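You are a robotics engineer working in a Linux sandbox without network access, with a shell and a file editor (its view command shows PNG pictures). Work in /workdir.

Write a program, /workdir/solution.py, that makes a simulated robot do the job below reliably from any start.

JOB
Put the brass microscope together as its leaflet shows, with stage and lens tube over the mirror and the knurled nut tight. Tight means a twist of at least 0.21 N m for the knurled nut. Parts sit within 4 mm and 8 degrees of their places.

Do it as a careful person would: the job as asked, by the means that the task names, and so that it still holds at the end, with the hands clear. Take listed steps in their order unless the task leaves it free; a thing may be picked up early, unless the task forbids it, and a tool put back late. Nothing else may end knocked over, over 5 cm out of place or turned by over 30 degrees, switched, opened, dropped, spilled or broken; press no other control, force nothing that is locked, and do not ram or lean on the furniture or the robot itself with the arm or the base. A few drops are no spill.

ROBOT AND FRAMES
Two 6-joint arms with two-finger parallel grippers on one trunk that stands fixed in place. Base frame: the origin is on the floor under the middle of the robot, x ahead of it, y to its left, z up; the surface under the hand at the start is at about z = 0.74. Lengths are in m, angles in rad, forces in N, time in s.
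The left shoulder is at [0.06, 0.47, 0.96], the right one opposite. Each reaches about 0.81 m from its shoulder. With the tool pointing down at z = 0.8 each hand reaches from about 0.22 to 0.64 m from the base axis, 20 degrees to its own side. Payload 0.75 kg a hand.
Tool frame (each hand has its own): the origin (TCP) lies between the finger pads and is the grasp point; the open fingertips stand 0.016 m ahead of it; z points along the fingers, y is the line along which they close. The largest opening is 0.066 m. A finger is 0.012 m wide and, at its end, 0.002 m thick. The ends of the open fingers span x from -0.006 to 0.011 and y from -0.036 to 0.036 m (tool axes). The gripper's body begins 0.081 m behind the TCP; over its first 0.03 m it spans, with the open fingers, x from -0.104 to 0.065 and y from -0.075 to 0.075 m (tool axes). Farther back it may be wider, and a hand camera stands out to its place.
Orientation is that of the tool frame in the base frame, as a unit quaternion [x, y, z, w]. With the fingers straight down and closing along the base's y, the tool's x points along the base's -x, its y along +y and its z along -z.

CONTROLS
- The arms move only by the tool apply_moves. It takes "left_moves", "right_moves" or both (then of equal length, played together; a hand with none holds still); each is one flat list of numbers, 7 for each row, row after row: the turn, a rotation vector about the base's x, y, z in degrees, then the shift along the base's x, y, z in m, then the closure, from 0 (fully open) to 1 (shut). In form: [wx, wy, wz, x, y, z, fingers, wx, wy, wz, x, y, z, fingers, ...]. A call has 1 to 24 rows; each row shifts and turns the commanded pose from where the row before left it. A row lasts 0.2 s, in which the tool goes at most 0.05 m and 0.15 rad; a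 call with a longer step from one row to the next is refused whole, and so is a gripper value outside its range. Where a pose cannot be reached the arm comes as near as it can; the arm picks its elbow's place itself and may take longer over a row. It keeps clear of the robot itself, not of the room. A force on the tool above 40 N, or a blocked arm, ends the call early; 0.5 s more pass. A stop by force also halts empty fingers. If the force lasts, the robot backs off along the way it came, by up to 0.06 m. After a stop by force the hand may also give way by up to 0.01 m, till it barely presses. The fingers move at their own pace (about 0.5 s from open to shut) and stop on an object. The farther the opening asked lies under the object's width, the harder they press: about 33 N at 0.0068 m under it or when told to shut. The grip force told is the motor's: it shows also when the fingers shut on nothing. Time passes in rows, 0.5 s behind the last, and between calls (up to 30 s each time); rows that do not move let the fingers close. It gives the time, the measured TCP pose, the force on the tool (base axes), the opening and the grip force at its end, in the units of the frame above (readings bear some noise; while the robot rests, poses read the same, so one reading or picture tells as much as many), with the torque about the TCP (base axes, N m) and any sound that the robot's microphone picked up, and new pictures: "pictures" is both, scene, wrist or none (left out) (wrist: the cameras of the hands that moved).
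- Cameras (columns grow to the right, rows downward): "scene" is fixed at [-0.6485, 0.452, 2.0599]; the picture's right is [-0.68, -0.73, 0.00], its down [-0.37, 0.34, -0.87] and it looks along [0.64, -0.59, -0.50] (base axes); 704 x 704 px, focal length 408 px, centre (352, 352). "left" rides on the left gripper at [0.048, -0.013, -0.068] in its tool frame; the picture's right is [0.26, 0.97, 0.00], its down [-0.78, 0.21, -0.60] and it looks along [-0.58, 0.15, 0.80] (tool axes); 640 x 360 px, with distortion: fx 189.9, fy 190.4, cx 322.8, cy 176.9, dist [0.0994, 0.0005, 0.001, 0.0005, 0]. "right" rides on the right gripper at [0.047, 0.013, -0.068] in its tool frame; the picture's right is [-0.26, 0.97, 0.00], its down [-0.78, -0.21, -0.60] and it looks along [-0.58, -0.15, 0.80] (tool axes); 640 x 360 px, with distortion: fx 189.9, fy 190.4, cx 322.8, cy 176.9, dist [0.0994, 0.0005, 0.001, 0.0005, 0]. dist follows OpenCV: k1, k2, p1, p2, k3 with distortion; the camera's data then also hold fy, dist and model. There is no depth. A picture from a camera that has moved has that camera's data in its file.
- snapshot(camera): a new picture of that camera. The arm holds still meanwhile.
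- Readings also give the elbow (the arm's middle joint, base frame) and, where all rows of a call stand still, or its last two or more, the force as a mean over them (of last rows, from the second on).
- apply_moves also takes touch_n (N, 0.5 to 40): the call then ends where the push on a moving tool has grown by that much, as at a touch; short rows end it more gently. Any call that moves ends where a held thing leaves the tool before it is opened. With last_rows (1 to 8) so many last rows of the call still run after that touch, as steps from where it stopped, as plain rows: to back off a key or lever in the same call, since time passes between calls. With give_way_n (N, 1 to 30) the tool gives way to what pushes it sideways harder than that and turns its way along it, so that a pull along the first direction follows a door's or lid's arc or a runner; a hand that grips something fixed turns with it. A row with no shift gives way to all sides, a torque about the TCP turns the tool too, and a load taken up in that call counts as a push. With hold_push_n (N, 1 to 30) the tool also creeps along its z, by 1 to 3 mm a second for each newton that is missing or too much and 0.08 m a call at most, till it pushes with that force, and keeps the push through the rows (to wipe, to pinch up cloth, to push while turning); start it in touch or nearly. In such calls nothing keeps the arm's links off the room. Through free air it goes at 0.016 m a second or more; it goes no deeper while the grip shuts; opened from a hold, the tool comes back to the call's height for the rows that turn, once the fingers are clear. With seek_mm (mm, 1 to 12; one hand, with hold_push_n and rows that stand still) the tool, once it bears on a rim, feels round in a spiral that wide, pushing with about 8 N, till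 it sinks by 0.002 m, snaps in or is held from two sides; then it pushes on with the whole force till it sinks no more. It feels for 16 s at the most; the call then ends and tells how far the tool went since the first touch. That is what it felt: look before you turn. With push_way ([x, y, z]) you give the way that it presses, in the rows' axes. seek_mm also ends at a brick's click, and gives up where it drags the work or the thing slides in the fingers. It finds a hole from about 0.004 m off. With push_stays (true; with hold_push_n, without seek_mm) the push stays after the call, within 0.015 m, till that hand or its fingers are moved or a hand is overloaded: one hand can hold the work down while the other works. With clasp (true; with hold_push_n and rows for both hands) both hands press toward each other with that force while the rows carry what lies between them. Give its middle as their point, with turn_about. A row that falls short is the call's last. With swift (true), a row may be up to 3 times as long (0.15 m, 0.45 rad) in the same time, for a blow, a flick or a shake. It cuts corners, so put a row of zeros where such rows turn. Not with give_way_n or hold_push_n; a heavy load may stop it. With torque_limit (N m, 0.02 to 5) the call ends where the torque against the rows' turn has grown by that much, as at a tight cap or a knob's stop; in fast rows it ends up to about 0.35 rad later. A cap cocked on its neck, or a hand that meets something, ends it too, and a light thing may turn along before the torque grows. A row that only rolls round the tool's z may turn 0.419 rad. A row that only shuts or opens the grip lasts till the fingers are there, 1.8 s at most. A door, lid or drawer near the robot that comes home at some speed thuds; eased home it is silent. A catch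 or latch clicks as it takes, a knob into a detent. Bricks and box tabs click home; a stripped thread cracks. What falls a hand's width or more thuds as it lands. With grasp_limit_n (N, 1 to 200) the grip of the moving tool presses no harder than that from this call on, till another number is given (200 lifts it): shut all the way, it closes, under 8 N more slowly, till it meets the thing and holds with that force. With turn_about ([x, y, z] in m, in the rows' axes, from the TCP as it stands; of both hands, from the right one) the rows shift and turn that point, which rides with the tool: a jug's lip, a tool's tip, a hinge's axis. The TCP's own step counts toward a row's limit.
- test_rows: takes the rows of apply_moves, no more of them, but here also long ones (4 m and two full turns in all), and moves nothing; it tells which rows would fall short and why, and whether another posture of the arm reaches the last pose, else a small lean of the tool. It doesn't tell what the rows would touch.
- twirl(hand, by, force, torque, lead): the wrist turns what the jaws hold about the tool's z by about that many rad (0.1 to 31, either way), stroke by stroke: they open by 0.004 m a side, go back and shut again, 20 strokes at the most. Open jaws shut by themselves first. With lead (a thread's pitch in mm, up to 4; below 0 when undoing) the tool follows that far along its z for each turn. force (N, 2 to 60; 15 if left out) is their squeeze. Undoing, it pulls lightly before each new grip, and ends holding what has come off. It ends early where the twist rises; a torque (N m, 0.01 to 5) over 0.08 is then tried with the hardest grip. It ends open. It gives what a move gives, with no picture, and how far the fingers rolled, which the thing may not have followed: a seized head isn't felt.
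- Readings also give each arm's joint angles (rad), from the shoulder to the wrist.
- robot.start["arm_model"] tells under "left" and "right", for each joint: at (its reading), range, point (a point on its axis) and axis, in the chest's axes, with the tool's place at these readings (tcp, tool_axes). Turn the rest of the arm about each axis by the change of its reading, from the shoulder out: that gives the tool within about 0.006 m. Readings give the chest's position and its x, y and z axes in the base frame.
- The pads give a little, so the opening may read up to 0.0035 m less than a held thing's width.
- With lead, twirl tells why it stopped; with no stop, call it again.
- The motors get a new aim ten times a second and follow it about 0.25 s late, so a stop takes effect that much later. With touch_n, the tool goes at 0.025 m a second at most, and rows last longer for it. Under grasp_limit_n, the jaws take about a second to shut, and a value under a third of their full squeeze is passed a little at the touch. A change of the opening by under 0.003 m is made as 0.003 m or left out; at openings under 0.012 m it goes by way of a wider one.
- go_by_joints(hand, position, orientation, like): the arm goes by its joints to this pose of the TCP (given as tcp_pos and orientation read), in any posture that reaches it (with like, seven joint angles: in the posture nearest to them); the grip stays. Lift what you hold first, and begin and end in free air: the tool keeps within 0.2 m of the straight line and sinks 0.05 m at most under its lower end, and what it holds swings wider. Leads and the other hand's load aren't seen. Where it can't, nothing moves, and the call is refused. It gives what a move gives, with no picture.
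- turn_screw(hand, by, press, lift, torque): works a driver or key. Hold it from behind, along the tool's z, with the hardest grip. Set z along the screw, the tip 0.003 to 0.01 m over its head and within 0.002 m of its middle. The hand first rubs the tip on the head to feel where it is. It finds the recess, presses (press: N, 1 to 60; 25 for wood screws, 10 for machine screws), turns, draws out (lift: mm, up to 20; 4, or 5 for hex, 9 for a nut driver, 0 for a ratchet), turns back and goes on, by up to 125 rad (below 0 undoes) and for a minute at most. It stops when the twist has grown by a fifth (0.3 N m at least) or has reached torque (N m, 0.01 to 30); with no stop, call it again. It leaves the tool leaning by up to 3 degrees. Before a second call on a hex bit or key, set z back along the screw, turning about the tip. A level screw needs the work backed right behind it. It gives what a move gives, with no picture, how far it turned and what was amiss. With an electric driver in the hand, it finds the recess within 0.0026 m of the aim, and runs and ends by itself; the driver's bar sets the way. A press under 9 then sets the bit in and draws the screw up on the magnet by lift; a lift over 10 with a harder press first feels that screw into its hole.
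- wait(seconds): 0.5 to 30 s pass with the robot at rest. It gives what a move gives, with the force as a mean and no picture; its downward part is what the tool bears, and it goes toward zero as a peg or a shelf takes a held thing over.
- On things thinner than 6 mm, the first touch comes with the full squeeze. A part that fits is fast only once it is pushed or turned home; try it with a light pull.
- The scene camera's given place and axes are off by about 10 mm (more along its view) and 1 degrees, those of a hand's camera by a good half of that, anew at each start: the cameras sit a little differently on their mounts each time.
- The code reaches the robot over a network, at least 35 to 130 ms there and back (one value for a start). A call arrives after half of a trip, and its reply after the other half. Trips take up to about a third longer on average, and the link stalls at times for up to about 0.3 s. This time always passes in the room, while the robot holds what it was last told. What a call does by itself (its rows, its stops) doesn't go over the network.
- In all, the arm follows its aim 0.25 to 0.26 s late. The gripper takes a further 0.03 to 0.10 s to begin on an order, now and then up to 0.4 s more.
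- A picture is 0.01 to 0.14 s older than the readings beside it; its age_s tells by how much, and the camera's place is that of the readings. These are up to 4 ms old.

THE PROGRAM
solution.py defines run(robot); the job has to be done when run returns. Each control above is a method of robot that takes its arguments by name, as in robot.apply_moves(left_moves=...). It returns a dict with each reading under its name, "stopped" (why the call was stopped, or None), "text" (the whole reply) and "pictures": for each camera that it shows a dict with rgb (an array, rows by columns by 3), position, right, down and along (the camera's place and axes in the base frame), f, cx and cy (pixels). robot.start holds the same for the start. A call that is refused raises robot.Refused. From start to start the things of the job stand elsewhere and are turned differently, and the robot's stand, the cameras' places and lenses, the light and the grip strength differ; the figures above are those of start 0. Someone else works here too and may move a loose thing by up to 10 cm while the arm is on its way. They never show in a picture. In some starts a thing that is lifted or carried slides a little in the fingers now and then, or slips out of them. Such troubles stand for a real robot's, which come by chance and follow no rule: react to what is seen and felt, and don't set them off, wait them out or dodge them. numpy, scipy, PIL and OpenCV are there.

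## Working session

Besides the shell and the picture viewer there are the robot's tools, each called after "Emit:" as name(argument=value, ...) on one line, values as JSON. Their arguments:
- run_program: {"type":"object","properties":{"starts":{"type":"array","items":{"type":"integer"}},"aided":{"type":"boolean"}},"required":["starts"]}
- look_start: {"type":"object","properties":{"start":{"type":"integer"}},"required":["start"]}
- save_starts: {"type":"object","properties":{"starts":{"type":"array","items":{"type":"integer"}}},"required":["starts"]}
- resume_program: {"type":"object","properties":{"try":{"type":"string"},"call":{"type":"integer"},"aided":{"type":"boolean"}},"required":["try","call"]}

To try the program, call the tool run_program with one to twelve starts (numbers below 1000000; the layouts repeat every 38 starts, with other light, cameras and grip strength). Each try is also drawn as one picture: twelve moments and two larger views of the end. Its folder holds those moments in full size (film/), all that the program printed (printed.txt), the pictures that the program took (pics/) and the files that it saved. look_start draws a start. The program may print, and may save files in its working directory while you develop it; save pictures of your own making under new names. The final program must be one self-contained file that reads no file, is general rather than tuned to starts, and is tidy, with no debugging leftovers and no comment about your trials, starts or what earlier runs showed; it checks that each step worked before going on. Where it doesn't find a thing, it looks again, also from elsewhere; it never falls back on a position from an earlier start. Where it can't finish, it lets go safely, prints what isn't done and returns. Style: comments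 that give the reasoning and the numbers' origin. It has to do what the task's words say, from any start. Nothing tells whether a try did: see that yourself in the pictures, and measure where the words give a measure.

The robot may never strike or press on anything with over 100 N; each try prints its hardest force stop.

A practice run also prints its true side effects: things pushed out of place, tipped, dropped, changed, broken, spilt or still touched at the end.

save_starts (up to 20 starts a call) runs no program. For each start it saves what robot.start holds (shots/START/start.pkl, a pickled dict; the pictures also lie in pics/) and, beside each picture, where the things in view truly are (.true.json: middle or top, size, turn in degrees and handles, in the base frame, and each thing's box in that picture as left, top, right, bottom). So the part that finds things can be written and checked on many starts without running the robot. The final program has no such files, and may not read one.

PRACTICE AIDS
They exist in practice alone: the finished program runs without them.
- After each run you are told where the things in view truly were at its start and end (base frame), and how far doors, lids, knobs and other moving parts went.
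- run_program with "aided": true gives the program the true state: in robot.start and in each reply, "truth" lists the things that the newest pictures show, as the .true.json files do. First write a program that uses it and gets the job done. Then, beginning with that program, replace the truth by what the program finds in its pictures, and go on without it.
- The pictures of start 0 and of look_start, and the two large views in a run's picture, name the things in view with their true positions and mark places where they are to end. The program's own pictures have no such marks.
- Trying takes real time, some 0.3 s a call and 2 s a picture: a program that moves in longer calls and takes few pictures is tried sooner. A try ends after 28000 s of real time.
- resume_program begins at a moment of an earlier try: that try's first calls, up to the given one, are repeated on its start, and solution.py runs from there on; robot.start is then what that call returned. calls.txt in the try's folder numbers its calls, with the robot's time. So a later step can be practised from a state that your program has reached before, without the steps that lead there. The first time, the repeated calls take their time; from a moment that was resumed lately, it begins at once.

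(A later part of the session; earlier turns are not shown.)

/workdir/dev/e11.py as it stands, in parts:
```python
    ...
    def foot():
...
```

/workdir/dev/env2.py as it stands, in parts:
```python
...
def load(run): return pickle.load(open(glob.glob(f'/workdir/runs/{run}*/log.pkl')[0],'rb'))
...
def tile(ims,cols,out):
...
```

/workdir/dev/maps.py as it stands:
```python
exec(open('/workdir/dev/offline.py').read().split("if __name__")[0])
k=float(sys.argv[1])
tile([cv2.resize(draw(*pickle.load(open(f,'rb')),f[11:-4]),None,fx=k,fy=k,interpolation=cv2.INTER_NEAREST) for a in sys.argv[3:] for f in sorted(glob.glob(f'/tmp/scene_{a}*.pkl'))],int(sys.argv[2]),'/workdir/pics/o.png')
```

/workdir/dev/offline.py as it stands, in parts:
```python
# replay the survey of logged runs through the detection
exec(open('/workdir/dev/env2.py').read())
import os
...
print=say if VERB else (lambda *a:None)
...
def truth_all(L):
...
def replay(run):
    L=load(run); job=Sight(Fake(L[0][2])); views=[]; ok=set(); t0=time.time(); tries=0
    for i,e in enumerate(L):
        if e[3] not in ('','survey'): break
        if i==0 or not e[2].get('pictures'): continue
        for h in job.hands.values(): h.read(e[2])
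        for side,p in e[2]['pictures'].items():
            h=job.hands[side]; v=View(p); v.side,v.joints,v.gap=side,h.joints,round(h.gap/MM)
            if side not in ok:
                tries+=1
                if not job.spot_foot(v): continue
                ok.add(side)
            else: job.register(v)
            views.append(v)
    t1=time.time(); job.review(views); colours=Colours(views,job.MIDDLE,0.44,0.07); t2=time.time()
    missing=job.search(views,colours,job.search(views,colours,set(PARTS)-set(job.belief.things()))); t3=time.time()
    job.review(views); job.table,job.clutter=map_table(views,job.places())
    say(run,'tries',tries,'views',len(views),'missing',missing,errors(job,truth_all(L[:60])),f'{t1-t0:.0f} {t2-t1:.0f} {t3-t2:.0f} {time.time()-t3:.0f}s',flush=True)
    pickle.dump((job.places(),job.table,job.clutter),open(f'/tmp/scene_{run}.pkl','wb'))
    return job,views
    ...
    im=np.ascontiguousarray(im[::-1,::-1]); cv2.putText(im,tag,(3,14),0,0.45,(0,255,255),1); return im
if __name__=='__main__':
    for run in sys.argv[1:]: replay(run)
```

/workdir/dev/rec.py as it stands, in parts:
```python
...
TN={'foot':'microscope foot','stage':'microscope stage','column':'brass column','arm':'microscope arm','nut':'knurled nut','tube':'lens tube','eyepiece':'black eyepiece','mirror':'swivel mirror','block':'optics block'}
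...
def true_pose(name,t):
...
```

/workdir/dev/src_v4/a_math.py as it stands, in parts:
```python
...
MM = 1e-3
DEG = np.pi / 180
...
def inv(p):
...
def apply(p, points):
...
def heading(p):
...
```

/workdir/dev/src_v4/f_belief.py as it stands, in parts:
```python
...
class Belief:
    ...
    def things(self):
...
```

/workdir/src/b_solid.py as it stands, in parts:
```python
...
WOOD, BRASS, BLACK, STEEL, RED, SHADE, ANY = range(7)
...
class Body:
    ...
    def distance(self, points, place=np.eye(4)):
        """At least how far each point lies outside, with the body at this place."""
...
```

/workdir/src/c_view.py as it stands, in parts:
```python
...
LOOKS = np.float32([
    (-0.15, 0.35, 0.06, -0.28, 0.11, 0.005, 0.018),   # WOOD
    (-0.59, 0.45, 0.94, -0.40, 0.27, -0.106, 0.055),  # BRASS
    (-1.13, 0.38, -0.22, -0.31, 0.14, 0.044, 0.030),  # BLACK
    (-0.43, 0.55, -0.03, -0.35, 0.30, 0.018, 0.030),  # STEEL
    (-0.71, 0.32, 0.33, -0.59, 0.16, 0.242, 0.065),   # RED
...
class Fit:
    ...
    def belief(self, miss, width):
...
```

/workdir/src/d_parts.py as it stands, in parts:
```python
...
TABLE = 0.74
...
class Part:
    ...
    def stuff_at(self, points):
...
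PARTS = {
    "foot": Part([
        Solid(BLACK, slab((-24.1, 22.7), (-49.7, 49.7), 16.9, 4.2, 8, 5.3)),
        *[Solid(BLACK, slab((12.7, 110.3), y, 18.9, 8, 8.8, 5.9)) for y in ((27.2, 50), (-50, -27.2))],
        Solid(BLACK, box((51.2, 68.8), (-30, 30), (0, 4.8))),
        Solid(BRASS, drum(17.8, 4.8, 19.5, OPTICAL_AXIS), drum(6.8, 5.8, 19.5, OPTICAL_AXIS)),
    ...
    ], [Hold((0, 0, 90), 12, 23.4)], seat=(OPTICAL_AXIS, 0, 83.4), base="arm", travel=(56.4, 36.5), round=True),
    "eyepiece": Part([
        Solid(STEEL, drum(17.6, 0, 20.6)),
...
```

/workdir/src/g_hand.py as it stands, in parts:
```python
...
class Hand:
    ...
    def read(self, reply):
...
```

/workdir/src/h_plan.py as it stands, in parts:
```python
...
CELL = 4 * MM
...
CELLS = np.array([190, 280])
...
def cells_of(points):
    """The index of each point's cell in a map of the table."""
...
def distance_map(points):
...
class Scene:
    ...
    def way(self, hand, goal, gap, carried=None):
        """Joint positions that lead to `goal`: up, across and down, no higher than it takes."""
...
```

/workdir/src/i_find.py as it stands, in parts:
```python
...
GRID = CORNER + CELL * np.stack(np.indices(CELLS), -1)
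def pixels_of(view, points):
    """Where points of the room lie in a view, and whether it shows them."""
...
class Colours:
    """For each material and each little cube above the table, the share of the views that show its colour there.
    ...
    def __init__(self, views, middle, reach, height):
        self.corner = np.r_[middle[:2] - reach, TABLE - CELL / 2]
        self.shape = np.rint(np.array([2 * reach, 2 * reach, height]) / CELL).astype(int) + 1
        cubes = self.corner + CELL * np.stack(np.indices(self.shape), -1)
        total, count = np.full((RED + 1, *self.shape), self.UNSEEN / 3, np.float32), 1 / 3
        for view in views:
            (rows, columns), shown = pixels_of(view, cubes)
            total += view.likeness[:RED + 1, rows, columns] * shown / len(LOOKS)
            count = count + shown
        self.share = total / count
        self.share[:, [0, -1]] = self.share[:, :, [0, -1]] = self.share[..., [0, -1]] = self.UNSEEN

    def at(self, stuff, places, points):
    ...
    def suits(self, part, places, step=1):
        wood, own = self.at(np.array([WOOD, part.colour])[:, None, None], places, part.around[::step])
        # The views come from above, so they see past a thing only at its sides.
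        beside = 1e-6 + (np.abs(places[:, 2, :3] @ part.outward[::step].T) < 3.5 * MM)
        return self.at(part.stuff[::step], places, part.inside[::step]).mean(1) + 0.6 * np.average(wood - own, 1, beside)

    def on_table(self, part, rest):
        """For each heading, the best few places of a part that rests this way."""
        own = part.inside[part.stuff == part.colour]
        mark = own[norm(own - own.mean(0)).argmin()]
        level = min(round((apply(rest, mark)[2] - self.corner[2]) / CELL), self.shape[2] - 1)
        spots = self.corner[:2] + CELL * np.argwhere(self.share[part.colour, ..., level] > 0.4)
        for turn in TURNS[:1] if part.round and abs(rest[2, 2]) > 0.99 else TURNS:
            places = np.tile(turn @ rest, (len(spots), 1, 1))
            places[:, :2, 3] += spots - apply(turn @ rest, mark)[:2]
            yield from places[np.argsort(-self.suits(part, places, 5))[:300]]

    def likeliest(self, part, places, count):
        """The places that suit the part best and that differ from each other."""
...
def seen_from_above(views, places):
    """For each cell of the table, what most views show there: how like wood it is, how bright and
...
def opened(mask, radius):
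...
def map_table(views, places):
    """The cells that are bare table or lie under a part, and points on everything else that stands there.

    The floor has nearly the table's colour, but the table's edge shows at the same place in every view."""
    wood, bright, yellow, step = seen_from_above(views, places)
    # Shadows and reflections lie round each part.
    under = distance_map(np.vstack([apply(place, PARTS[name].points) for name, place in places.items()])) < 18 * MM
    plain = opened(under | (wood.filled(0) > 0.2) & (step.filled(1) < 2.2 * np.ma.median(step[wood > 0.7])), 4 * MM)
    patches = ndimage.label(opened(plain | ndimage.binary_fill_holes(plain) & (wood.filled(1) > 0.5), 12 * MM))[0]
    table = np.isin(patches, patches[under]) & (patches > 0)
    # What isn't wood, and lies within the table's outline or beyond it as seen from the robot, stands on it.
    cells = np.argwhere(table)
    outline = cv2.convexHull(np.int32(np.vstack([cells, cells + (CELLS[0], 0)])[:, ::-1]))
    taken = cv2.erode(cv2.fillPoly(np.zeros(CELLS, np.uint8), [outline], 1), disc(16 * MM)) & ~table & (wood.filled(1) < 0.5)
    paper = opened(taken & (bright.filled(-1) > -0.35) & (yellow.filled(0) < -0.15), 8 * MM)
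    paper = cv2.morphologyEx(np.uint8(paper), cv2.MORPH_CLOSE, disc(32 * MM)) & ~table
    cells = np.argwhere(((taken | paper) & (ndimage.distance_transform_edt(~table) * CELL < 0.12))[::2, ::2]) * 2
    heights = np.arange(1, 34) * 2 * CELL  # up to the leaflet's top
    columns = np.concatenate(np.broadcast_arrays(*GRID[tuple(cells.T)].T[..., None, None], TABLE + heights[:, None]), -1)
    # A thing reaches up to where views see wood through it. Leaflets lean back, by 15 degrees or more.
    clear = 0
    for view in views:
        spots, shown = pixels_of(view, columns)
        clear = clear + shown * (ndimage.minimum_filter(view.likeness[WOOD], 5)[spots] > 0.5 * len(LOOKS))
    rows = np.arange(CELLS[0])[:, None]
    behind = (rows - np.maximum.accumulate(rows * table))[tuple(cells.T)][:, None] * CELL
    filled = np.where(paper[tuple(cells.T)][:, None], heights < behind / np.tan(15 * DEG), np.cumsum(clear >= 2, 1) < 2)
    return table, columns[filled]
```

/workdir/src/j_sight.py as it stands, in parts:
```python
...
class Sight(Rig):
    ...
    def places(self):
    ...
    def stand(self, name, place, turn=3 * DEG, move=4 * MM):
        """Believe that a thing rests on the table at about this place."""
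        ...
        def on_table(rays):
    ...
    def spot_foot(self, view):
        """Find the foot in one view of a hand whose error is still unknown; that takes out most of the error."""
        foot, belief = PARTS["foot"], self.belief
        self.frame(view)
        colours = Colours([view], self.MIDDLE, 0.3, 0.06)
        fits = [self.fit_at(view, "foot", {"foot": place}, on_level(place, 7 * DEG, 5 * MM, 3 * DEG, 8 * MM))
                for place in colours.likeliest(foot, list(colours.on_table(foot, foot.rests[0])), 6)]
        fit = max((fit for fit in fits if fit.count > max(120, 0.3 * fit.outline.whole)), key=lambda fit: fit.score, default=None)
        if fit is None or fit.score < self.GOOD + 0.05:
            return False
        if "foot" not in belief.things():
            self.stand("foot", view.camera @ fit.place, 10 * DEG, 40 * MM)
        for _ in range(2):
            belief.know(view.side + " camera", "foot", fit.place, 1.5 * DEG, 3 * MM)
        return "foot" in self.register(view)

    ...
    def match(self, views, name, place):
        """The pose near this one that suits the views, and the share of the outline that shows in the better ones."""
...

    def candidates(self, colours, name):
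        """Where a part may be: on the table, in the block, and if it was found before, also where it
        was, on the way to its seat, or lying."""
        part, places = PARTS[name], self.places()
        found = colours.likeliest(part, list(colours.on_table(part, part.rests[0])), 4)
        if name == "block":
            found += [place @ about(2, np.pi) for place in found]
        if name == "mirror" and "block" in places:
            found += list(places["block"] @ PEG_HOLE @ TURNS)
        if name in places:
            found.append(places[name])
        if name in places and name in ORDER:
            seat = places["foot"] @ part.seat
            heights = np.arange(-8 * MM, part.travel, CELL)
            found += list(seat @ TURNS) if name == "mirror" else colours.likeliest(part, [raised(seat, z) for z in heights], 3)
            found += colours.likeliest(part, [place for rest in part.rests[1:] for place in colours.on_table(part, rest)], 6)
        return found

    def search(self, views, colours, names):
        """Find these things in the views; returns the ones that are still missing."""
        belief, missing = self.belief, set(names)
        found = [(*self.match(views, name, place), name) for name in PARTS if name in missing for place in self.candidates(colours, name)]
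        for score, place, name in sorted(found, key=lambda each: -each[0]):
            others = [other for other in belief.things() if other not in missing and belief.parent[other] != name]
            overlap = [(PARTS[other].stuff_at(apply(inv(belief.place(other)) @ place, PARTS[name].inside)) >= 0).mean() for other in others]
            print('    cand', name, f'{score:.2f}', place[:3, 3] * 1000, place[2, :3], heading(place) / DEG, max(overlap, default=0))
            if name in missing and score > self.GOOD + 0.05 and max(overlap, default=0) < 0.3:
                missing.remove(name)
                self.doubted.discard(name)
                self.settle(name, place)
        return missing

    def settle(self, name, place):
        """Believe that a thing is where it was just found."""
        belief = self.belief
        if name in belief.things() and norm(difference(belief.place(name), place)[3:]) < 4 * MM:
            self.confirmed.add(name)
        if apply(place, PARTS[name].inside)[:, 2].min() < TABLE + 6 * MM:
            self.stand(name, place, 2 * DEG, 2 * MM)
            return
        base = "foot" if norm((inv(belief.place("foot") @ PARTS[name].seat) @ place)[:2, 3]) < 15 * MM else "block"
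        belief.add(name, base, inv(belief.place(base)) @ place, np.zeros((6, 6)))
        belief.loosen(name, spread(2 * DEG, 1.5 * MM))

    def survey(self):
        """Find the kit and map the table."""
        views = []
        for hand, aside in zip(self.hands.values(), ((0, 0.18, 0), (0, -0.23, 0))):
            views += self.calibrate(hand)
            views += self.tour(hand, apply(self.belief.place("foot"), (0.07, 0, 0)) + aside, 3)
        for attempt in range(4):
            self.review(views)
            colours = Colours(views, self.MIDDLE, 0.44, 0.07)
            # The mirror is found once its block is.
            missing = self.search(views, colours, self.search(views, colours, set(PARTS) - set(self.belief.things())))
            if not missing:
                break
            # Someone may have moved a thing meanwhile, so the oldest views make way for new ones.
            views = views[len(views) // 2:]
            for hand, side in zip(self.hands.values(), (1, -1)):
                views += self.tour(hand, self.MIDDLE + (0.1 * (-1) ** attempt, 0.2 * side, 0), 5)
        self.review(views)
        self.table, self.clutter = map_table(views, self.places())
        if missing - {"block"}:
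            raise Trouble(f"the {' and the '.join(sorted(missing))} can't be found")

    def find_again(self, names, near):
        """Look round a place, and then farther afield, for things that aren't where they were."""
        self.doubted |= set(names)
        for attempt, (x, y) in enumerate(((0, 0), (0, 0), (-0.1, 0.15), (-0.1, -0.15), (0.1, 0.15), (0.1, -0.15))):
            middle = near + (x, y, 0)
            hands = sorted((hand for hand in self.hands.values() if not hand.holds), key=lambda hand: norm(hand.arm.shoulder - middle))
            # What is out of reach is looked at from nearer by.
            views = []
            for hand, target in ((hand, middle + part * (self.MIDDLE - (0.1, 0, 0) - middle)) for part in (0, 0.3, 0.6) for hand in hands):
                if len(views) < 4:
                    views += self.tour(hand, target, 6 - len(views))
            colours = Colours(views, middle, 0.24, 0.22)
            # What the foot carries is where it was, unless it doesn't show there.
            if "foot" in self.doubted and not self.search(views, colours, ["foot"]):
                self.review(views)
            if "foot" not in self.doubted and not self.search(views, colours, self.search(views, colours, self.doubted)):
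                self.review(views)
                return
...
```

View /workdir/pics/o.png

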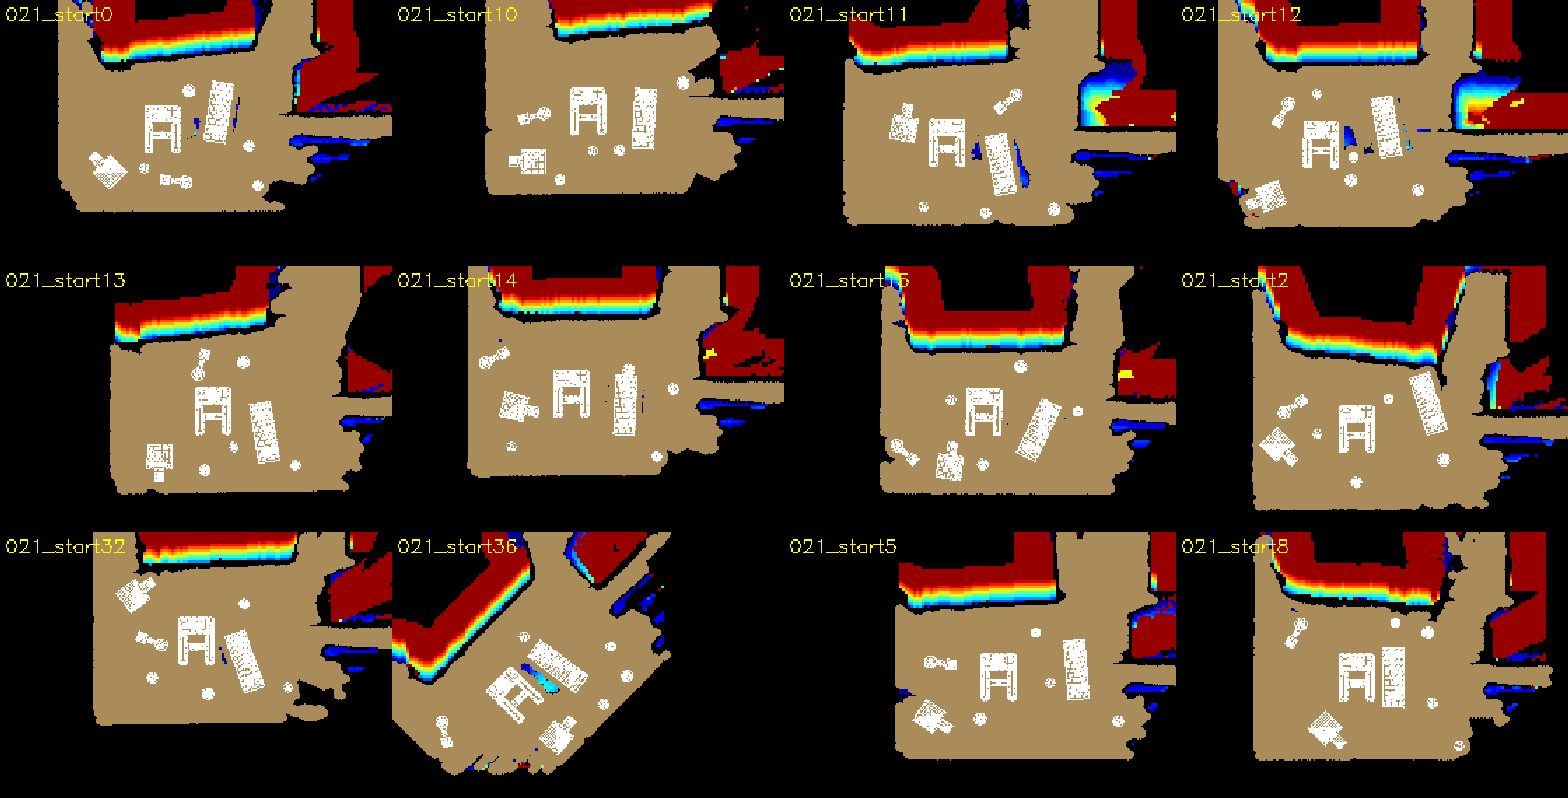

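```bash
cd /workdir; export OMP_NUM_THREADS=1 OPENBLAS_NUM_THREADS=1; cat > /tmp/t1.py <<'E'
exec(open('/workdir/dev/offline.py').read().split("if __name__")[0])
ims=[]
for run in ('021_start11','021_start12','021_start36'):
    L=load(run); L2=L[:43]
    _load=load; load=lambda r:L2
    job,views=replay(run); load=_load
    pickle.dump((job,views),open(f'/tmp/jv_{run}.pkl','wb')) if False else None
    wood,bright,yellow,step=seen_from_above(views,job.places())
    cols=[]
    for v in views:
        spots,shown=pixels_of(v,np.dstack([GRID,np.full(CELLS,TABLE)])); c=v.rgb[spots].astype(np.float32)/v.wood*(190,150,105); c[~shown]=np.nan; cols.append(c)
    c=np.ma.median(np.ma.masked_invalid(cols),0).filled(0)
    for im in (np.uint8(np.clip(c,0,255))[...,::-1], cv2.cvtColor(np.uint8(wood.filled(0)*255),cv2.COLOR_GRAY2BGR)): ims.append(cv2.resize(np.ascontiguousarray(im[::-1,::-1]),None,fx=2.6,fy=2.6,interpolation=cv2.INTER_NEAREST))
    T=truth_all(L[:60]); col=Colours(views,job.MIDDLE,0.44,0.07); part=PARTS['eyepiece']
    tp=true_pose('eyepiece',T[TN['eyepiece']]); say('true',tp[:3,3])
    for p in col.likeliest(part,list(col.on_table(part,part.rests[0])),14): say('  ',p[:2,3],col.suits(part,p[None]), col.at(part.stuff,p[None],part.inside).mean())
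tile(ims,2,'/workdir/pics/o.png')
E
python3 /tmp/t1.py
```

```text
021_start11 tries 3 views 16 missing {'eyepiece'} foo 8,-2,-0° blo 8,-3,0° mir 8,-1,-1° sta 10,-2,-0° col 9,-1 arm 8,-4,-1° nut 7,-1 tub 6,-3 2 2 14 3s
true [ 0.35 -0.09  0.74]
   [ 0.9  -0.32] [0.58] 0.5801381232646796
   [ 0.9  -0.25] [0.58] 0.5087672792016887
   [ 0.9  -0.27] [0.57] 0.5097798232848827
   [ 0.9  -0.34] [0.56] 0.5792587176882303
   [ 0.9  -0.38] [0.56] 0.5974213905878121
   [ 0.89 -0.31] [0.56] 0.5152143054856705
   [ 0.9  -0.24] [0.55] 0.4912653568344048
   [ 0.89 -0.36] [0.55] 0.5574533602005833
   [ 0.9  -0.29] [0.54] 0.4998467780649662
   [ 0.9  -0.35] [0.54] 0.5704121800405638
   [ 0.9  -0.14] [0.54] 0.47192417966797656
   [ 0.89 -0.2 ] [0.54] 0.41917969378141257
   [ 0.89 -0.35] [0.53] 0.5263387723791075
   [ 0.89 -0.19] [0.53] 0.42865903452038767
021_start12 tries 4 views 16 missing {'eyepiece'} foo 2,-1,-0° blo 2,-3,0° mir 2,-4,-0° sta 3,-0,-1° col 4,-3 arm 4,-1,-0° nut 1,-2 tub 2,-2 2 2 12 3s
true [0.43 0.09 0.74]
   [ 0.88 -0.26] [0.57] 0.5534824362855691
   [0.43 0.09] [0.57] 0.3680090388256527
   [ 0.88 -0.28] [0.53] 0.5457921656593681
   [ 0.76 -0.08] [0.52] 0.5249506324529648
   [ 0.88 -0.19] [0.52] 0.36369376641053425
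   [ 0.75 -0.06] [0.51] 0.5576226718625741
   [ 0.88 -0.21] [0.5] 0.3543370223675783
   [ 0.88 -0.23] [0.5] 0.3590757424900165
   [ 0.75 -0.04] [0.49] 0.5451142530496184
   [0.17 0.47] [0.43] 0.4806334907074387
   [0.17 0.37] [0.43] 0.49228557198523337
   [0.17 0.35] [0.43] 0.49338605363781635
   [0.17 0.33] [0.43] 0.49491405285035195
   [ 0.16 -0.18] [0.43] 0.5361628642571825
021_start36 tries 3 views 16 missing set() foo 5,1,0° blo 7,2,0° mir 6,2,-0° sta 6,1,0° col 7,2 arm 4,2,-0° nut 7,1 tub 7,1 eye 8,1 2 2 14 3s
true [ 0.54 -0.03  0.74]
   [0.76 0.26] [0.5] 0.5947525553912464
   [0.69 0.3 ] [0.49] 0.5035384403206679
   [0.74 0.27] [0.48] 0.5388427236094354
   [0.77 0.24] [0.48] 0.5505245576998057
   [ 0.17 -0.19] [0.38] 0.541714675793281
   [0.77 0.27] [0.38] 0.49742460304829333
   [0.77 0.26] [0.37] 0.5100157670744984
   [ 0.17 -0.03] [0.37] 0.5067680034499902
   [ 0.17 -0.18] [0.37] 0.39874703379204646
   [ 0.17 -0.01] [0.36] 0.45085872866105864
   [ 0.17 -0.21] [0.36] 0.5199268729239702
   [ 0.17 -0.05] [0.35] 0.5037354328024846
   [ 0.17 -0.28] [0.35] 0.5237679223929134
   [0.17 0.47] [0.35] 0.5603381689039793
```

View /workdir/pics/o.png

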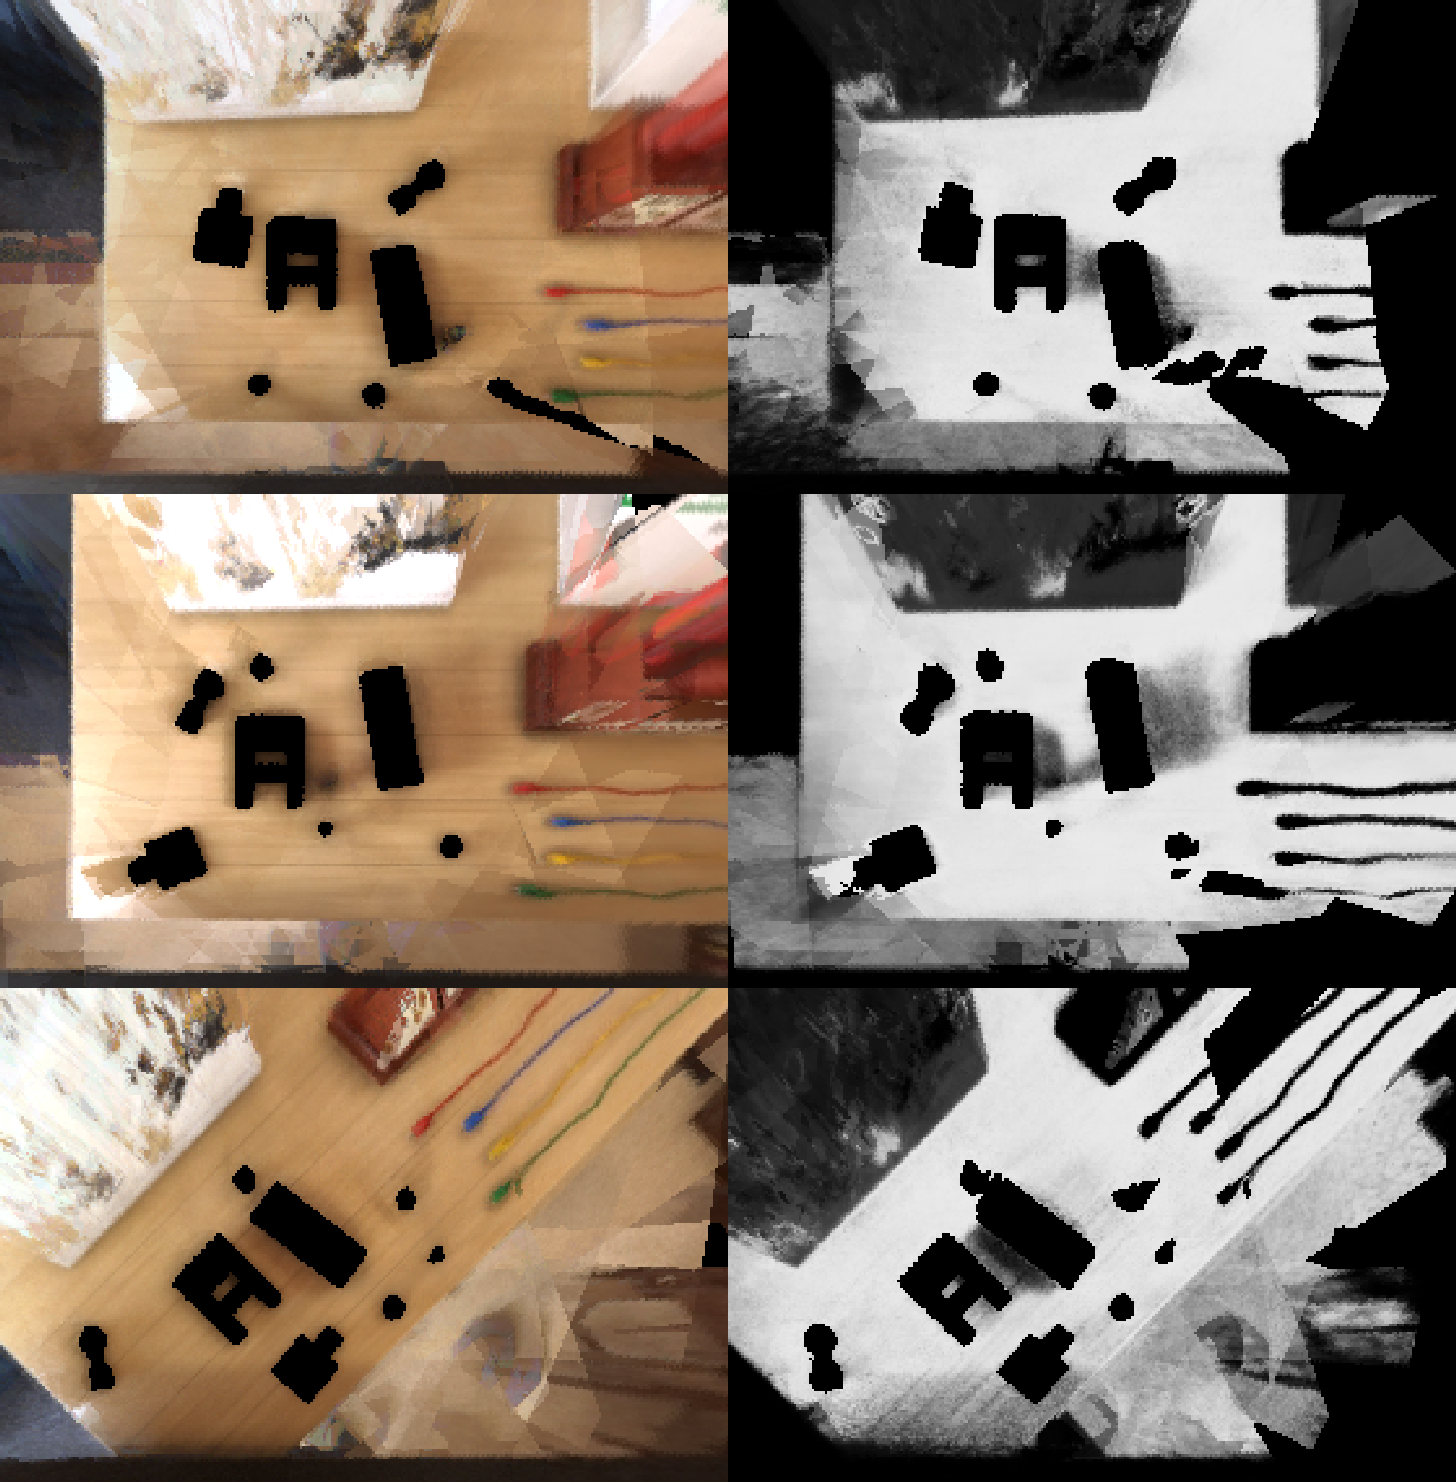

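```bash
cd /workdir; export OMP_NUM_THREADS=1 OPENBLAS_NUM_THREADS=1; cp -r src dev/src_v5; python3 - <<'E'
import re
def sub(f,a,b,n=1):
    s=open(f).read(); assert s.count(a)>=1,(f,a); open(f,'w').write(s.replace(a,b) if n==0 else s.replace(a,b,n))
f='src/i_find.py'
sub(f,'''    def on_table(self, part, rest):
        """For each heading, the best few places of a part that rests this way."""''','''    def on_table(self, part, rest, open_cells):
        """For each heading, the best few places on the open cells for a part that rests this way."""''')
sub(f,'''> 0.4)
        for turn in''','''> 0.4)
        spots = spots[open_cells[cells_of(spots)]]
        for turn in''')
sub(f,"(wood.filled(1) > 0.5), 12 * MM))[0]","(wood.filled(1) > 0.15), 12 * MM))[0]")
sub(f,"    cells = np.argwhere(table)\n","    cells = np.argwhere(table & ~under)\n")
sub(f,"    paper = opened(taken &","    taken = opened(taken & (distance_map(on_parts) > 35 * MM) | opened(taken, 16 * MM), 4 * MM)  # not specks of glare\n    paper = opened(taken &")
sub(f,'''    under = distance_map(np.vstack([apply(place, PARTS[name].points) for name, place in places.items()])) < 18 * MM''','''    on_parts = np.vstack([apply(place, PARTS[name].points) for name, place in places.items()])
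    under = distance_map(on_parts) < 18 * MM''')
f='src/j_sight.py'
sub(f,"list(colours.on_table(foot, foot.rests[0])), 6)","list(colours.on_table(foot, foot.rests[0], self.table)), 6)")
sub(f,'''    def candidates(self, colours, name):''','''    def candidates(self, colours, name, table, count):''')
sub(f,'''        found = colours.likeliest(part, list(colours.on_table(part, part.rests[0])), 4)
''','''        # A part hides up to 6 cm of the table round its middle.
        open_cells = ndimage.distance_transform_edt(~table) * CELL < 0.06
        open_cells[[0, -1]] = open_cells[:, [0, -1]] = False
        for other in set(places) - self.doubted - {name}:
            cloud = apply(places[other], PARTS[other].points)
            open_cells &= distance_map(cloud[cloud[:, 2] < TABLE + 10 * MM]) > 6 * MM
        found = colours.likeliest(part, list(colours.on_table(part, part.rests[0], open_cells)), count)
''')
sub(f,"for place in colours.on_table(part, rest)], 6)","for place in colours.on_table(part, rest, open_cells)], 2 * count)")
s=open(f).read()
a=s.index("    def search(self, views, colours, names):"); b=s.index("    def settle(self")
s=s[:a]+'''    def overlap(self, name, place):
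        """How much of a thing at this place would lie inside one that is known."""
        points, most = apply(place, PARTS[name].inside), 0
        for other in set(self.belief.things()) - self.doubted - {name}:
            local = apply(inv(self.belief.place(other)), points)
            # Only above the table can one part sit in another's hole.
            inside = PARTS[other].stuff_at(local) >= 0 if points[:, 2].min() > TABLE + 6 * MM else PARTS[other].body.distance(local) < 0
            most = max(most, inside.mean() * (self.belief.parent[other] != name))
        return most

    def search(self, views, colours, names, table):
        """Find these things in the views; returns the ones that are still missing.

        The clearest finds count first. They rule out false ones, and show where the mirror may stand."""
        missing = set(names)
        for count, least in ((3, self.GOOD + 0.15), (8, self.GOOD + 0.05)):
            found = [(*self.match(views, name, place), name) for name in PARTS if name in missing
                     for place in self.candidates(colours, name, table, count)]
            for score, place, name in sorted(found, key=lambda each: -each[0]):
                if score > 0.45: print('    cand', count, name, f'{score:.2f}', place[:3, 3] * 1000, place[2, :3], round(heading(place) / DEG), round(self.overlap(name, place), 2))
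                if name in missing and score > least and self.overlap(name, place) < 0.25:
                    missing.remove(name)
                    self.doubted.discard(name)
                    self.settle(name, place)
        return missing

'''+s[b:]
s=s.replace('''            # The mirror is found once its block is.
            missing = self.search(views, colours, self.search(views, colours, set(PARTS) - set(self.belief.things())))
''','''            missing = self.search(views, colours, set(PARTS) - set(self.belief.things()), map_table(views, self.places())[0])
''')
s=s.replace('''self.search(views, colours, ["foot"])''','''self.search(views, colours, ["foot"], self.table)''').replace("self.search(views, colours, self.search(views, colours, self.doubted))","self.search(views, colours, self.doubted, self.table)")
open(f,'w').write(s)
sub('dev/offline.py',"missing=job.search(views,colours,job.search(views,colours,set(PARTS)-set(job.belief.things())))","missing=job.search(views,colours,set(PARTS)-set(job.belief.things()),map_table(views,job.places())[0])")
sub('dev/offline.py',"        if e[3] not in ('','survey'): break\n","        if e[3] not in ('','survey') or len(views)>=16: break\n")
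E
(python3 dev/offline.py 021_start0 021_start2 021_start5 021_start8 021_start10 021_start11 019_start1 019_start3 019_start4 > /tmp/a.txt 2>&1 &  python3 dev/offline.py 021_start12 021_start13 021_start14 021_start15 021_start32 021_start36 019_start6 019_start7 019_start9 > /tmp/b.txt 2>&1; wait); cat /tmp/a.txt /tmp/b.txt
```

```text
021_start0 tries 4 views 16 missing set() foo -3,0,0° blo -2,0,0° mir -3,1,-1° sta -3,1,1° col -3,1 arm -3,-0,0° nut -2,-2 tub -1,0 eye -3,-2 3 2 12 3s
021_start2 tries 3 views 16 missing set() foo 0,-2,0° blo 3,-2,0° mir 3,-3,-0° sta 0,-2,0° col 1,-2 arm 0,-1,-0° nut 1,-3 tub 3,-4 eye 2,-2 2 2 13 3s
021_start5 tries 3 views 16 missing {'nut'} foo 3,2,0° blo 3,1,1° mir 3,1,0° sta 2,2,0° col 3,1 arm 2,3,0° tub 2,2 eye 4,2 2 2 12 3s
021_start8 tries 3 views 16 missing set() foo 0,-2,0° blo 1,-3,0° mir 1,-4,1° sta 0,-2,-0° col 1,-3 arm 2,-2,0° nut 1,-4 tub 2,-3 eye 2,-3 2 2 11 3s
021_start10 tries 3 views 16 missing set() foo -2,4,0° blo 0,3,0° mir 1,4,-0° sta -2,4,0° col -0,3 arm -2,5,1° nut -1,3 tub 1,4 eye -2,3 2 2 12 3s
021_start11 tries 3 views 16 missing set() foo 8,-2,-0° blo 8,-3,0° mir 8,-1,-1° sta 10,-2,-0° col 9,-1 arm 8,-4,-1° nut 7,-1 tub 6,-3 eye 7,-2 2 2 12 3s
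019_start1 tries 2 views 16 missing set() foo -0,0,1° blo 3,-0,1° mir 3,1,1° sta -1,-1,1° col 2,-2 arm -1,1,1° nut 2,-1 tub -1,-1 eye 3,-2 2 2 12 3s
019_start3 tries 3 views 15 missing set() foo -10,3,0° blo -7,2,0° mir -9,1,-0° sta -10,5,1° col -10,2 arm -9,4,1° nut -8,3 tub -9,0 eye -10,1 2 2 11 3s
019_start4 tries 4 views 14 missing {'mirror', 'block'} foo -0,-2,-0° sta 0,-2,0° col 0,-4 arm -1,-2,-0° nut -1,-1 tub -1,-3 eye -2,-3 2 2 10 2s
021_start12 tries 4 views 16 missing set() foo 2,-1,-0° blo 2,-3,0° mir 2,-3,-0° sta 3,-0,-1° col 4,-3 arm 4,-1,-0° nut 1,-2 tub 2,-2 eye 2,-2 2 2 13 3s
021_start13 tries 3 views 16 missing set() foo 3,6,1° blo 5,4,1° mir 4,5,1° sta 0,5,1° col 3,4 arm 3,8,1° nut 1,4 tub 5,7 eye 5,3 2 2 13 3s
021_start14 tries 3 views 16 missing set() foo 2,2,0° blo 3,1,0° mir 3,0,1° sta 2,2,0° col 2,2 arm 2,3,1° nut 3,1 tub 4,1 eye 3,-0 2 2 13 3s
021_start15 tries 3 views 16 missing set() foo -1,-7,-1° blo -2,-8,0° mir -2,-7,-0° sta -0,-4,-0° col 2,-7 arm 2,-4,-0° nut -1,-5 tub -0,-9 eye -3,-9 2 2 12 3s
021_start32 tries 3 views 16 missing set() foo 5,4,1° blo 7,2,1° mir 7,1,1° sta 4,6,0° col 8,2 arm 4,4,1° nut 4,3 tub 5,1 eye 7,4 2 2 13 3s
021_start36 tries 3 views 16 missing set() foo 5,1,0° blo 7,2,0° mir 6,1,-0° sta 6,1,0° col 7,2 arm 4,2,0° nut 7,1 tub 7,1 eye 8,1 1 2 12 3s
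019_start6 tries 2 views 16 missing {'mirror'} foo 2,-2,0° blo 4,-3,0° sta 2,-2,0° col 4,-2 arm 3,-2,-0° nut 2,-3 tub 2,-2 eye 3,-2 2 2 10 3s
019_start7 tries 2 views 16 missing set() foo 9,1,0° blo 11,-0,0° mir 10,-1,0° sta 11,1,1° col 9,0 arm 11,1,0° nut 9,-0 tub 9,-1 eye 10,0 2 2 11 3s
019_start9 tries 2 views 16 missing set() foo -1,1,0° blo -2,0,0° mir -1,0,-1° sta -1,2,-0° col -2,2 arm -1,1,-0° nut -2,-1 tub -0,-0 eye -1,1 1 2 13 3s
```

```bash
cd /workdir; export OMP_NUM_THREADS=1 OPENBLAS_NUM_THREADS=1; (V=1 python3 dev/offline.py 019_start4 > /tmp/a.txt 2>&1 & V=1 python3 dev/offline.py 019_start6 021_start5 > /tmp/b.txt 2>&1; wait); grep -E "block|mirror|tries" /tmp/a.txt | head -20;  grep -E "block|mirror|tries|nut" /tmp/b.txt | head -40
```

```text
    cand 8 block 0.49 [ 416.85 -184.41  740.  ] [0. 0. 1.] 177 0
    cand 8 mirror 0.47 [ 674.58 -210.21  740.  ] [0. 0. 1.] -159 0.31
019_start4 tries 4 views 14 missing {'mirror', 'block'} foo -0,-2,-0° sta 0,-2,0° col 0,-4 arm -1,-2,-0° nut -1,-1 tub -1,-3 eye -2,-3 2 2 9 2s
    cand 3 nut 0.86 [275.26 128.79 740.  ] [0. 0. 1.] -1 0
    cand 3 nut 0.64 [561.08 244.98 740.  ] [0. 0. 1.] 0 0.93
    cand 3 nut 0.53 [582.38  99.64 740.  ] [0. 0. 1.] -1 0.68
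    cand 3 mirror 0.48 [576.78  95.22 740.  ] [0. 0. 1.] 148 0.4
    cand 3 block 0.48 [ 581.85 -126.99  740.  ] [0. 0. 1.] -3 0
    cand 8 block 0.89 [ 529.11 -124.43  740.  ] [0. 0. 1.] 177 0
    cand 8 block 0.83 [ 528.97 -123.98  740.  ] [0. 0. 1.] -3 0
    cand 8 block 0.48 [ 581.85 -126.99  740.  ] [0. 0. 1.] -3 0
019_start6 tries 2 views 16 missing {'mirror'} foo 2,-2,0° blo 4,-3,0° sta 2,-2,0° col 4,-2 arm 3,-2,-0° nut 2,-3 tub 2,-2 eye 3,-2 2 2 10 3s
    cand 3 block 0.92 [ 487.06 -235.92  740.  ] [0. 0. 1.] -175 0
    cand 3 block 0.92 [ 487.08 -235.91  740.  ] [0. 0. 1.] -175 0
    cand 3 block 0.92 [ 487.03 -235.92  740.  ] [0. 0. 1.] -175 0
    cand 3 block 0.83 [ 487.06 -235.53  740.  ] [0. 0. 1.] 5 0
    cand 3 block 0.83 [ 487.04 -235.38  740.  ] [0. 0. 1.] 5 0
    cand 3 block 0.83 [ 487.04 -235.33  740.  ] [0. 0. 1.] 5 0
    cand 3 nut 0.61 [501.7  122.18 740.  ] [0. 0. 1.] 0 0.92
    cand 3 nut 0.50 [ 450.2  -163.98  740.  ] [0. 0. 1.] 1 0.68
    cand 8 mirror 0.73 [ 430.75 -239.91  759.66] [ 0.01 -0.02  1.  ] -162 0.12
    cand 8 mirror 0.72 [ 431.24 -240.62  760.02] [-0.01  0.01  1.  ] -160 0.12
    cand 8 mirror 0.72 [ 431.46 -240.97  760.64] [-0.01  0.02  1.  ] -159 0.12
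    cand 8 mirror 0.71 [ 430.95 -241.09  759.9 ] [ 0.   -0.01  1.  ] -161 0.12
    cand 8 mirror 0.71 [ 430.73 -241.02  757.69] [-0.   -0.02  1.  ] -165 0.3
    cand 8 mirror 0.53 [ 429.04 -240.27  760.76] [0. 0. 1.] 13 0.12
    cand 8 mirror 0.50 [ 431.31 -240.63  760.34] [-0.01 -0.01  1.  ] 21 0.12
    cand 8 mirror 0.49 [ 429.08 -241.26  760.58] [0.01 0.01 1.  ] 11 0.12
    cand 8 mirror 0.48 [ 430.69 -240.5   759.58] [0.   0.01 1.  ] 22 0.12
    cand 8 mirror 0.47 [ 432.26 -241.67  760.03] [-0.01  0.04  1.  ] -135 0.12
    cand 8 mirror 0.46 [ 431.96 -239.9   759.44] [-0.01 -0.03  1.  ] 169 0.13
021_start5 tries 3 views 16 missing {'nut'} foo 3,2,0° blo 3,1,1° mir 3,1,0° sta 2,2,0° col 3,1 arm 2,3,0° tub 2,2 eye 4,2 2 2 12 3s
```

```bash
cd /workdir; export OMP_NUM_THREADS=1 OPENBLAS_NUM_THREADS=1; cat > dev/sub.py <<'E'
def sub(f,a,b):
    f='/workdir/'+f; s=open(f).read(); assert s.count(a)==1,(f,a,s.count(a)); open(f,'w').write(s.replace(a,b))
def between(f,a,b,new):
    f='/workdir/'+f; s=open(f).read(); i=s.index(a); j=s.index(b,i) if b else len(s); open(f,'w').write(s[:i]+new+s[j:])
E
python3 - <<'E'
exec(open('/workdir/dev/sub.py').read())
f='src/j_sight.py'
sub(f,'''        # A part hides up to 6 cm of the table round its middle.
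        open_cells = ndimage.distance_transform_edt(~table) * CELL < 0.06
''','''        # A part hides up to 8 cm of the table round its middle.
        open_cells = ndimage.distance_transform_edt(~ndimage.binary_fill_holes(table)) * CELL < 0.08
''')
sub(f,"((3, self.GOOD + 0.15), (8, self.GOOD + 0.05)):","((4, self.GOOD + 0.15), (4, self.GOOD + 0.1), (10, self.GOOD + 0.05)):")
E
(python3 dev/offline.py 021_start0 021_start2 021_start5 021_start8 021_start10 021_start11 019_start1 019_start3 019_start4 > /tmp/a.txt 2>&1 &  python3 dev/offline.py 021_start12 021_start13 021_start14 021_start15 021_start32 021_start36 019_start6 019_start7 019_start9 > /tmp/b.txt 2>&1; wait); cat /tmp/a.txt /tmp/b.txt | cut -c1-60;  python3 dev/maps.py 1.1 5 021 019
```

```text
021_start0 tries 4 views 16 missing set() foo -3,1,0° blo -2
021_start2 tries 3 views 16 missing set() foo 0,-2,0° blo 3,
021_start5 tries 3 views 16 missing {'nut'} foo 3,2,0° blo 3
021_start8 tries 3 views 16 missing set() foo 0,-2,0° blo 1,
021_start10 tries 3 views 16 missing set() foo -2,4,0° blo 0
021_start11 tries 3 views 16 missing {'eyepiece'} foo 8,-2,-
019_start1 tries 2 views 16 missing set() foo -0,0,1° blo 3,
019_start3 tries 3 views 15 missing set() foo -10,3,0° blo -
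019_start4 tries 4 views 14 missing set() foo -0,-2,-0° blo 
021_start12 tries 4 views 16 missing {'eyepiece'} foo 2,-1,-
021_start13 tries 3 views 16 missing set() foo 3,6,1° blo 5,
021_start14 tries 3 views 16 missing set() foo 2,2,0° blo 3,
021_start15 tries 3 views 16 missing set() foo -1,-7,-1° blo
021_start32 tries 3 views 16 missing set() foo 5,4,1° blo 7,
021_start36 tries 3 views 16 missing set() foo 5,1,0° blo 7,
019_start6 tries 2 views 16 missing set() foo 2,-3,0° blo 4,
019_start7 tries 2 views 16 missing set() foo 9,1,0° blo 11,
019_start9 tries 2 views 16 missing set() foo -1,1,0° blo -2
```

View /workdir/pics/o.png

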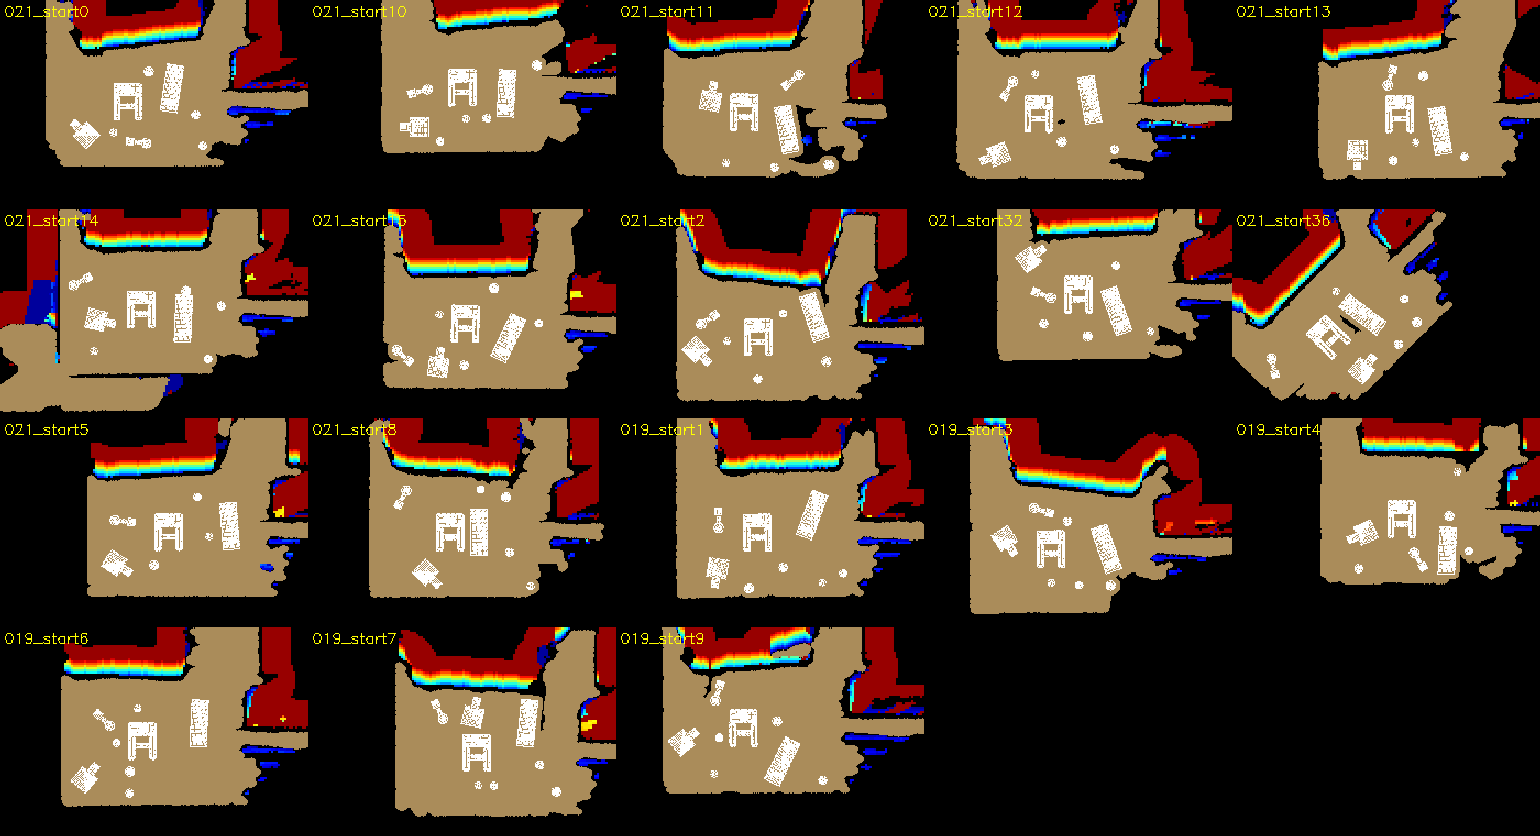

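```bash
cd /workdir; export OMP_NUM_THREADS=1 OPENBLAS_NUM_THREADS=1; python3 - <<'E'
exec(open('/workdir/dev/sub.py').read())
f='src/i_find.py'
sub(f,"np.full((RED + 1, *self.shape)","np.full((len(LOOKS), *self.shape)")
sub(f,"view.likeness[:RED + 1, rows, columns]","view.likeness[:, rows, columns]")
sub(f,"wood, own = self.at(np.array([WOOD, part.colour])[:, None, None]","wood, own, other = self.at(np.array([WOOD, part.colour, ANY])[:, None, None]")
sub(f,"np.average(wood - own, 1, beside)","np.average(wood - own - other, 1, beside)")
sub('dev/offline.py',"    pickle.dump((job.places()","    pickle.dump((job.places(),seen_from_above(views,job.places())),open(f'/tmp/above_{run}.pkl','wb'))\n    pickle.dump((job.places()")
E
(python3 dev/offline.py 021_start0 021_start2 021_start5 021_start8 021_start10 021_start11 019_start1 019_start3 019_start4 > /tmp/a.txt 2>&1 &  python3 dev/offline.py 021_start12 021_start13 021_start14 021_start15 021_start32 021_start36 019_start6 019_start7 019_start9 > /tmp/b.txt 2>&1; wait); cat /tmp/a.txt /tmp/b.txt | cut -c1-60
cat > /tmp/t2.py <<'E'
exec(open('/workdir/dev/env2.py').read())
ims=[]
for f in sorted(glob.glob('/tmp/above_*.pkl')):
    P,(wood,bright,yellow,step)=pickle.load(open(f,'rb'))
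    im=cv2.applyColorMap(np.uint8(np.clip(wood.filled(0)*2-0.9,0,1)*255),cv2.COLORMAP_JET); im[step.filled(1)>2.2*np.ma.median(step[wood>0.7])]=0
    im=np.ascontiguousarray(im[::-1,::-1]); cv2.putText(im,f[11:-4],(3,14),0,0.45,(255,255,255),1); ims.append(cv2.resize(im,None,fx=1.15,fy=1.15,interpolation=cv2.INTER_NEAREST))
tile(ims,5,'/workdir/pics/o.png')
E
python3 /tmp/t2.py
```

```text
021_start0 tries 4 views 16 missing set() foo -3,0,0° blo -2
021_start2 tries 3 views 16 missing set() foo 0,-2,0° blo 3,
021_start5 tries 3 views 16 missing set() foo 3,2,0° blo 3,1
021_start8 tries 3 views 16 missing set() foo 0,-2,0° blo 1,
021_start10 tries 3 views 16 missing set() foo -2,4,0° blo 0
021_start11 tries 4 views 16 missing {'eyepiece'} foo 8,-2,-
019_start1 tries 2 views 16 missing set() foo -0,0,1° blo 3,
019_start3 tries 3 views 15 missing set() foo -10,3,0° blo -
019_start4 tries 4 views 14 missing set() foo -0,-2,0° blo -
021_start12 tries 4 views 16 missing {'eyepiece'} foo 2,-1,-
021_start13 tries 3 views 16 missing set() foo 3,6,1° blo 5,
021_start14 tries 3 views 16 missing set() foo 1,2,0° blo 3,
021_start15 tries 3 views 16 missing set() foo -1,-7,-1° blo
021_start32 tries 3 views 16 missing set() foo 5,4,1° blo 7,
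021_start36 tries 3 views 16 missing set() foo 5,1,0° blo 7,
019_start6 tries 2 views 16 missing {'mirror'} foo 2,-2,0° b
019_start7 tries 2 views 16 missing set() foo 9,1,0° blo 11,
019_start9 tries 3 views 15 missing set() foo -1,1,0° blo -1
```

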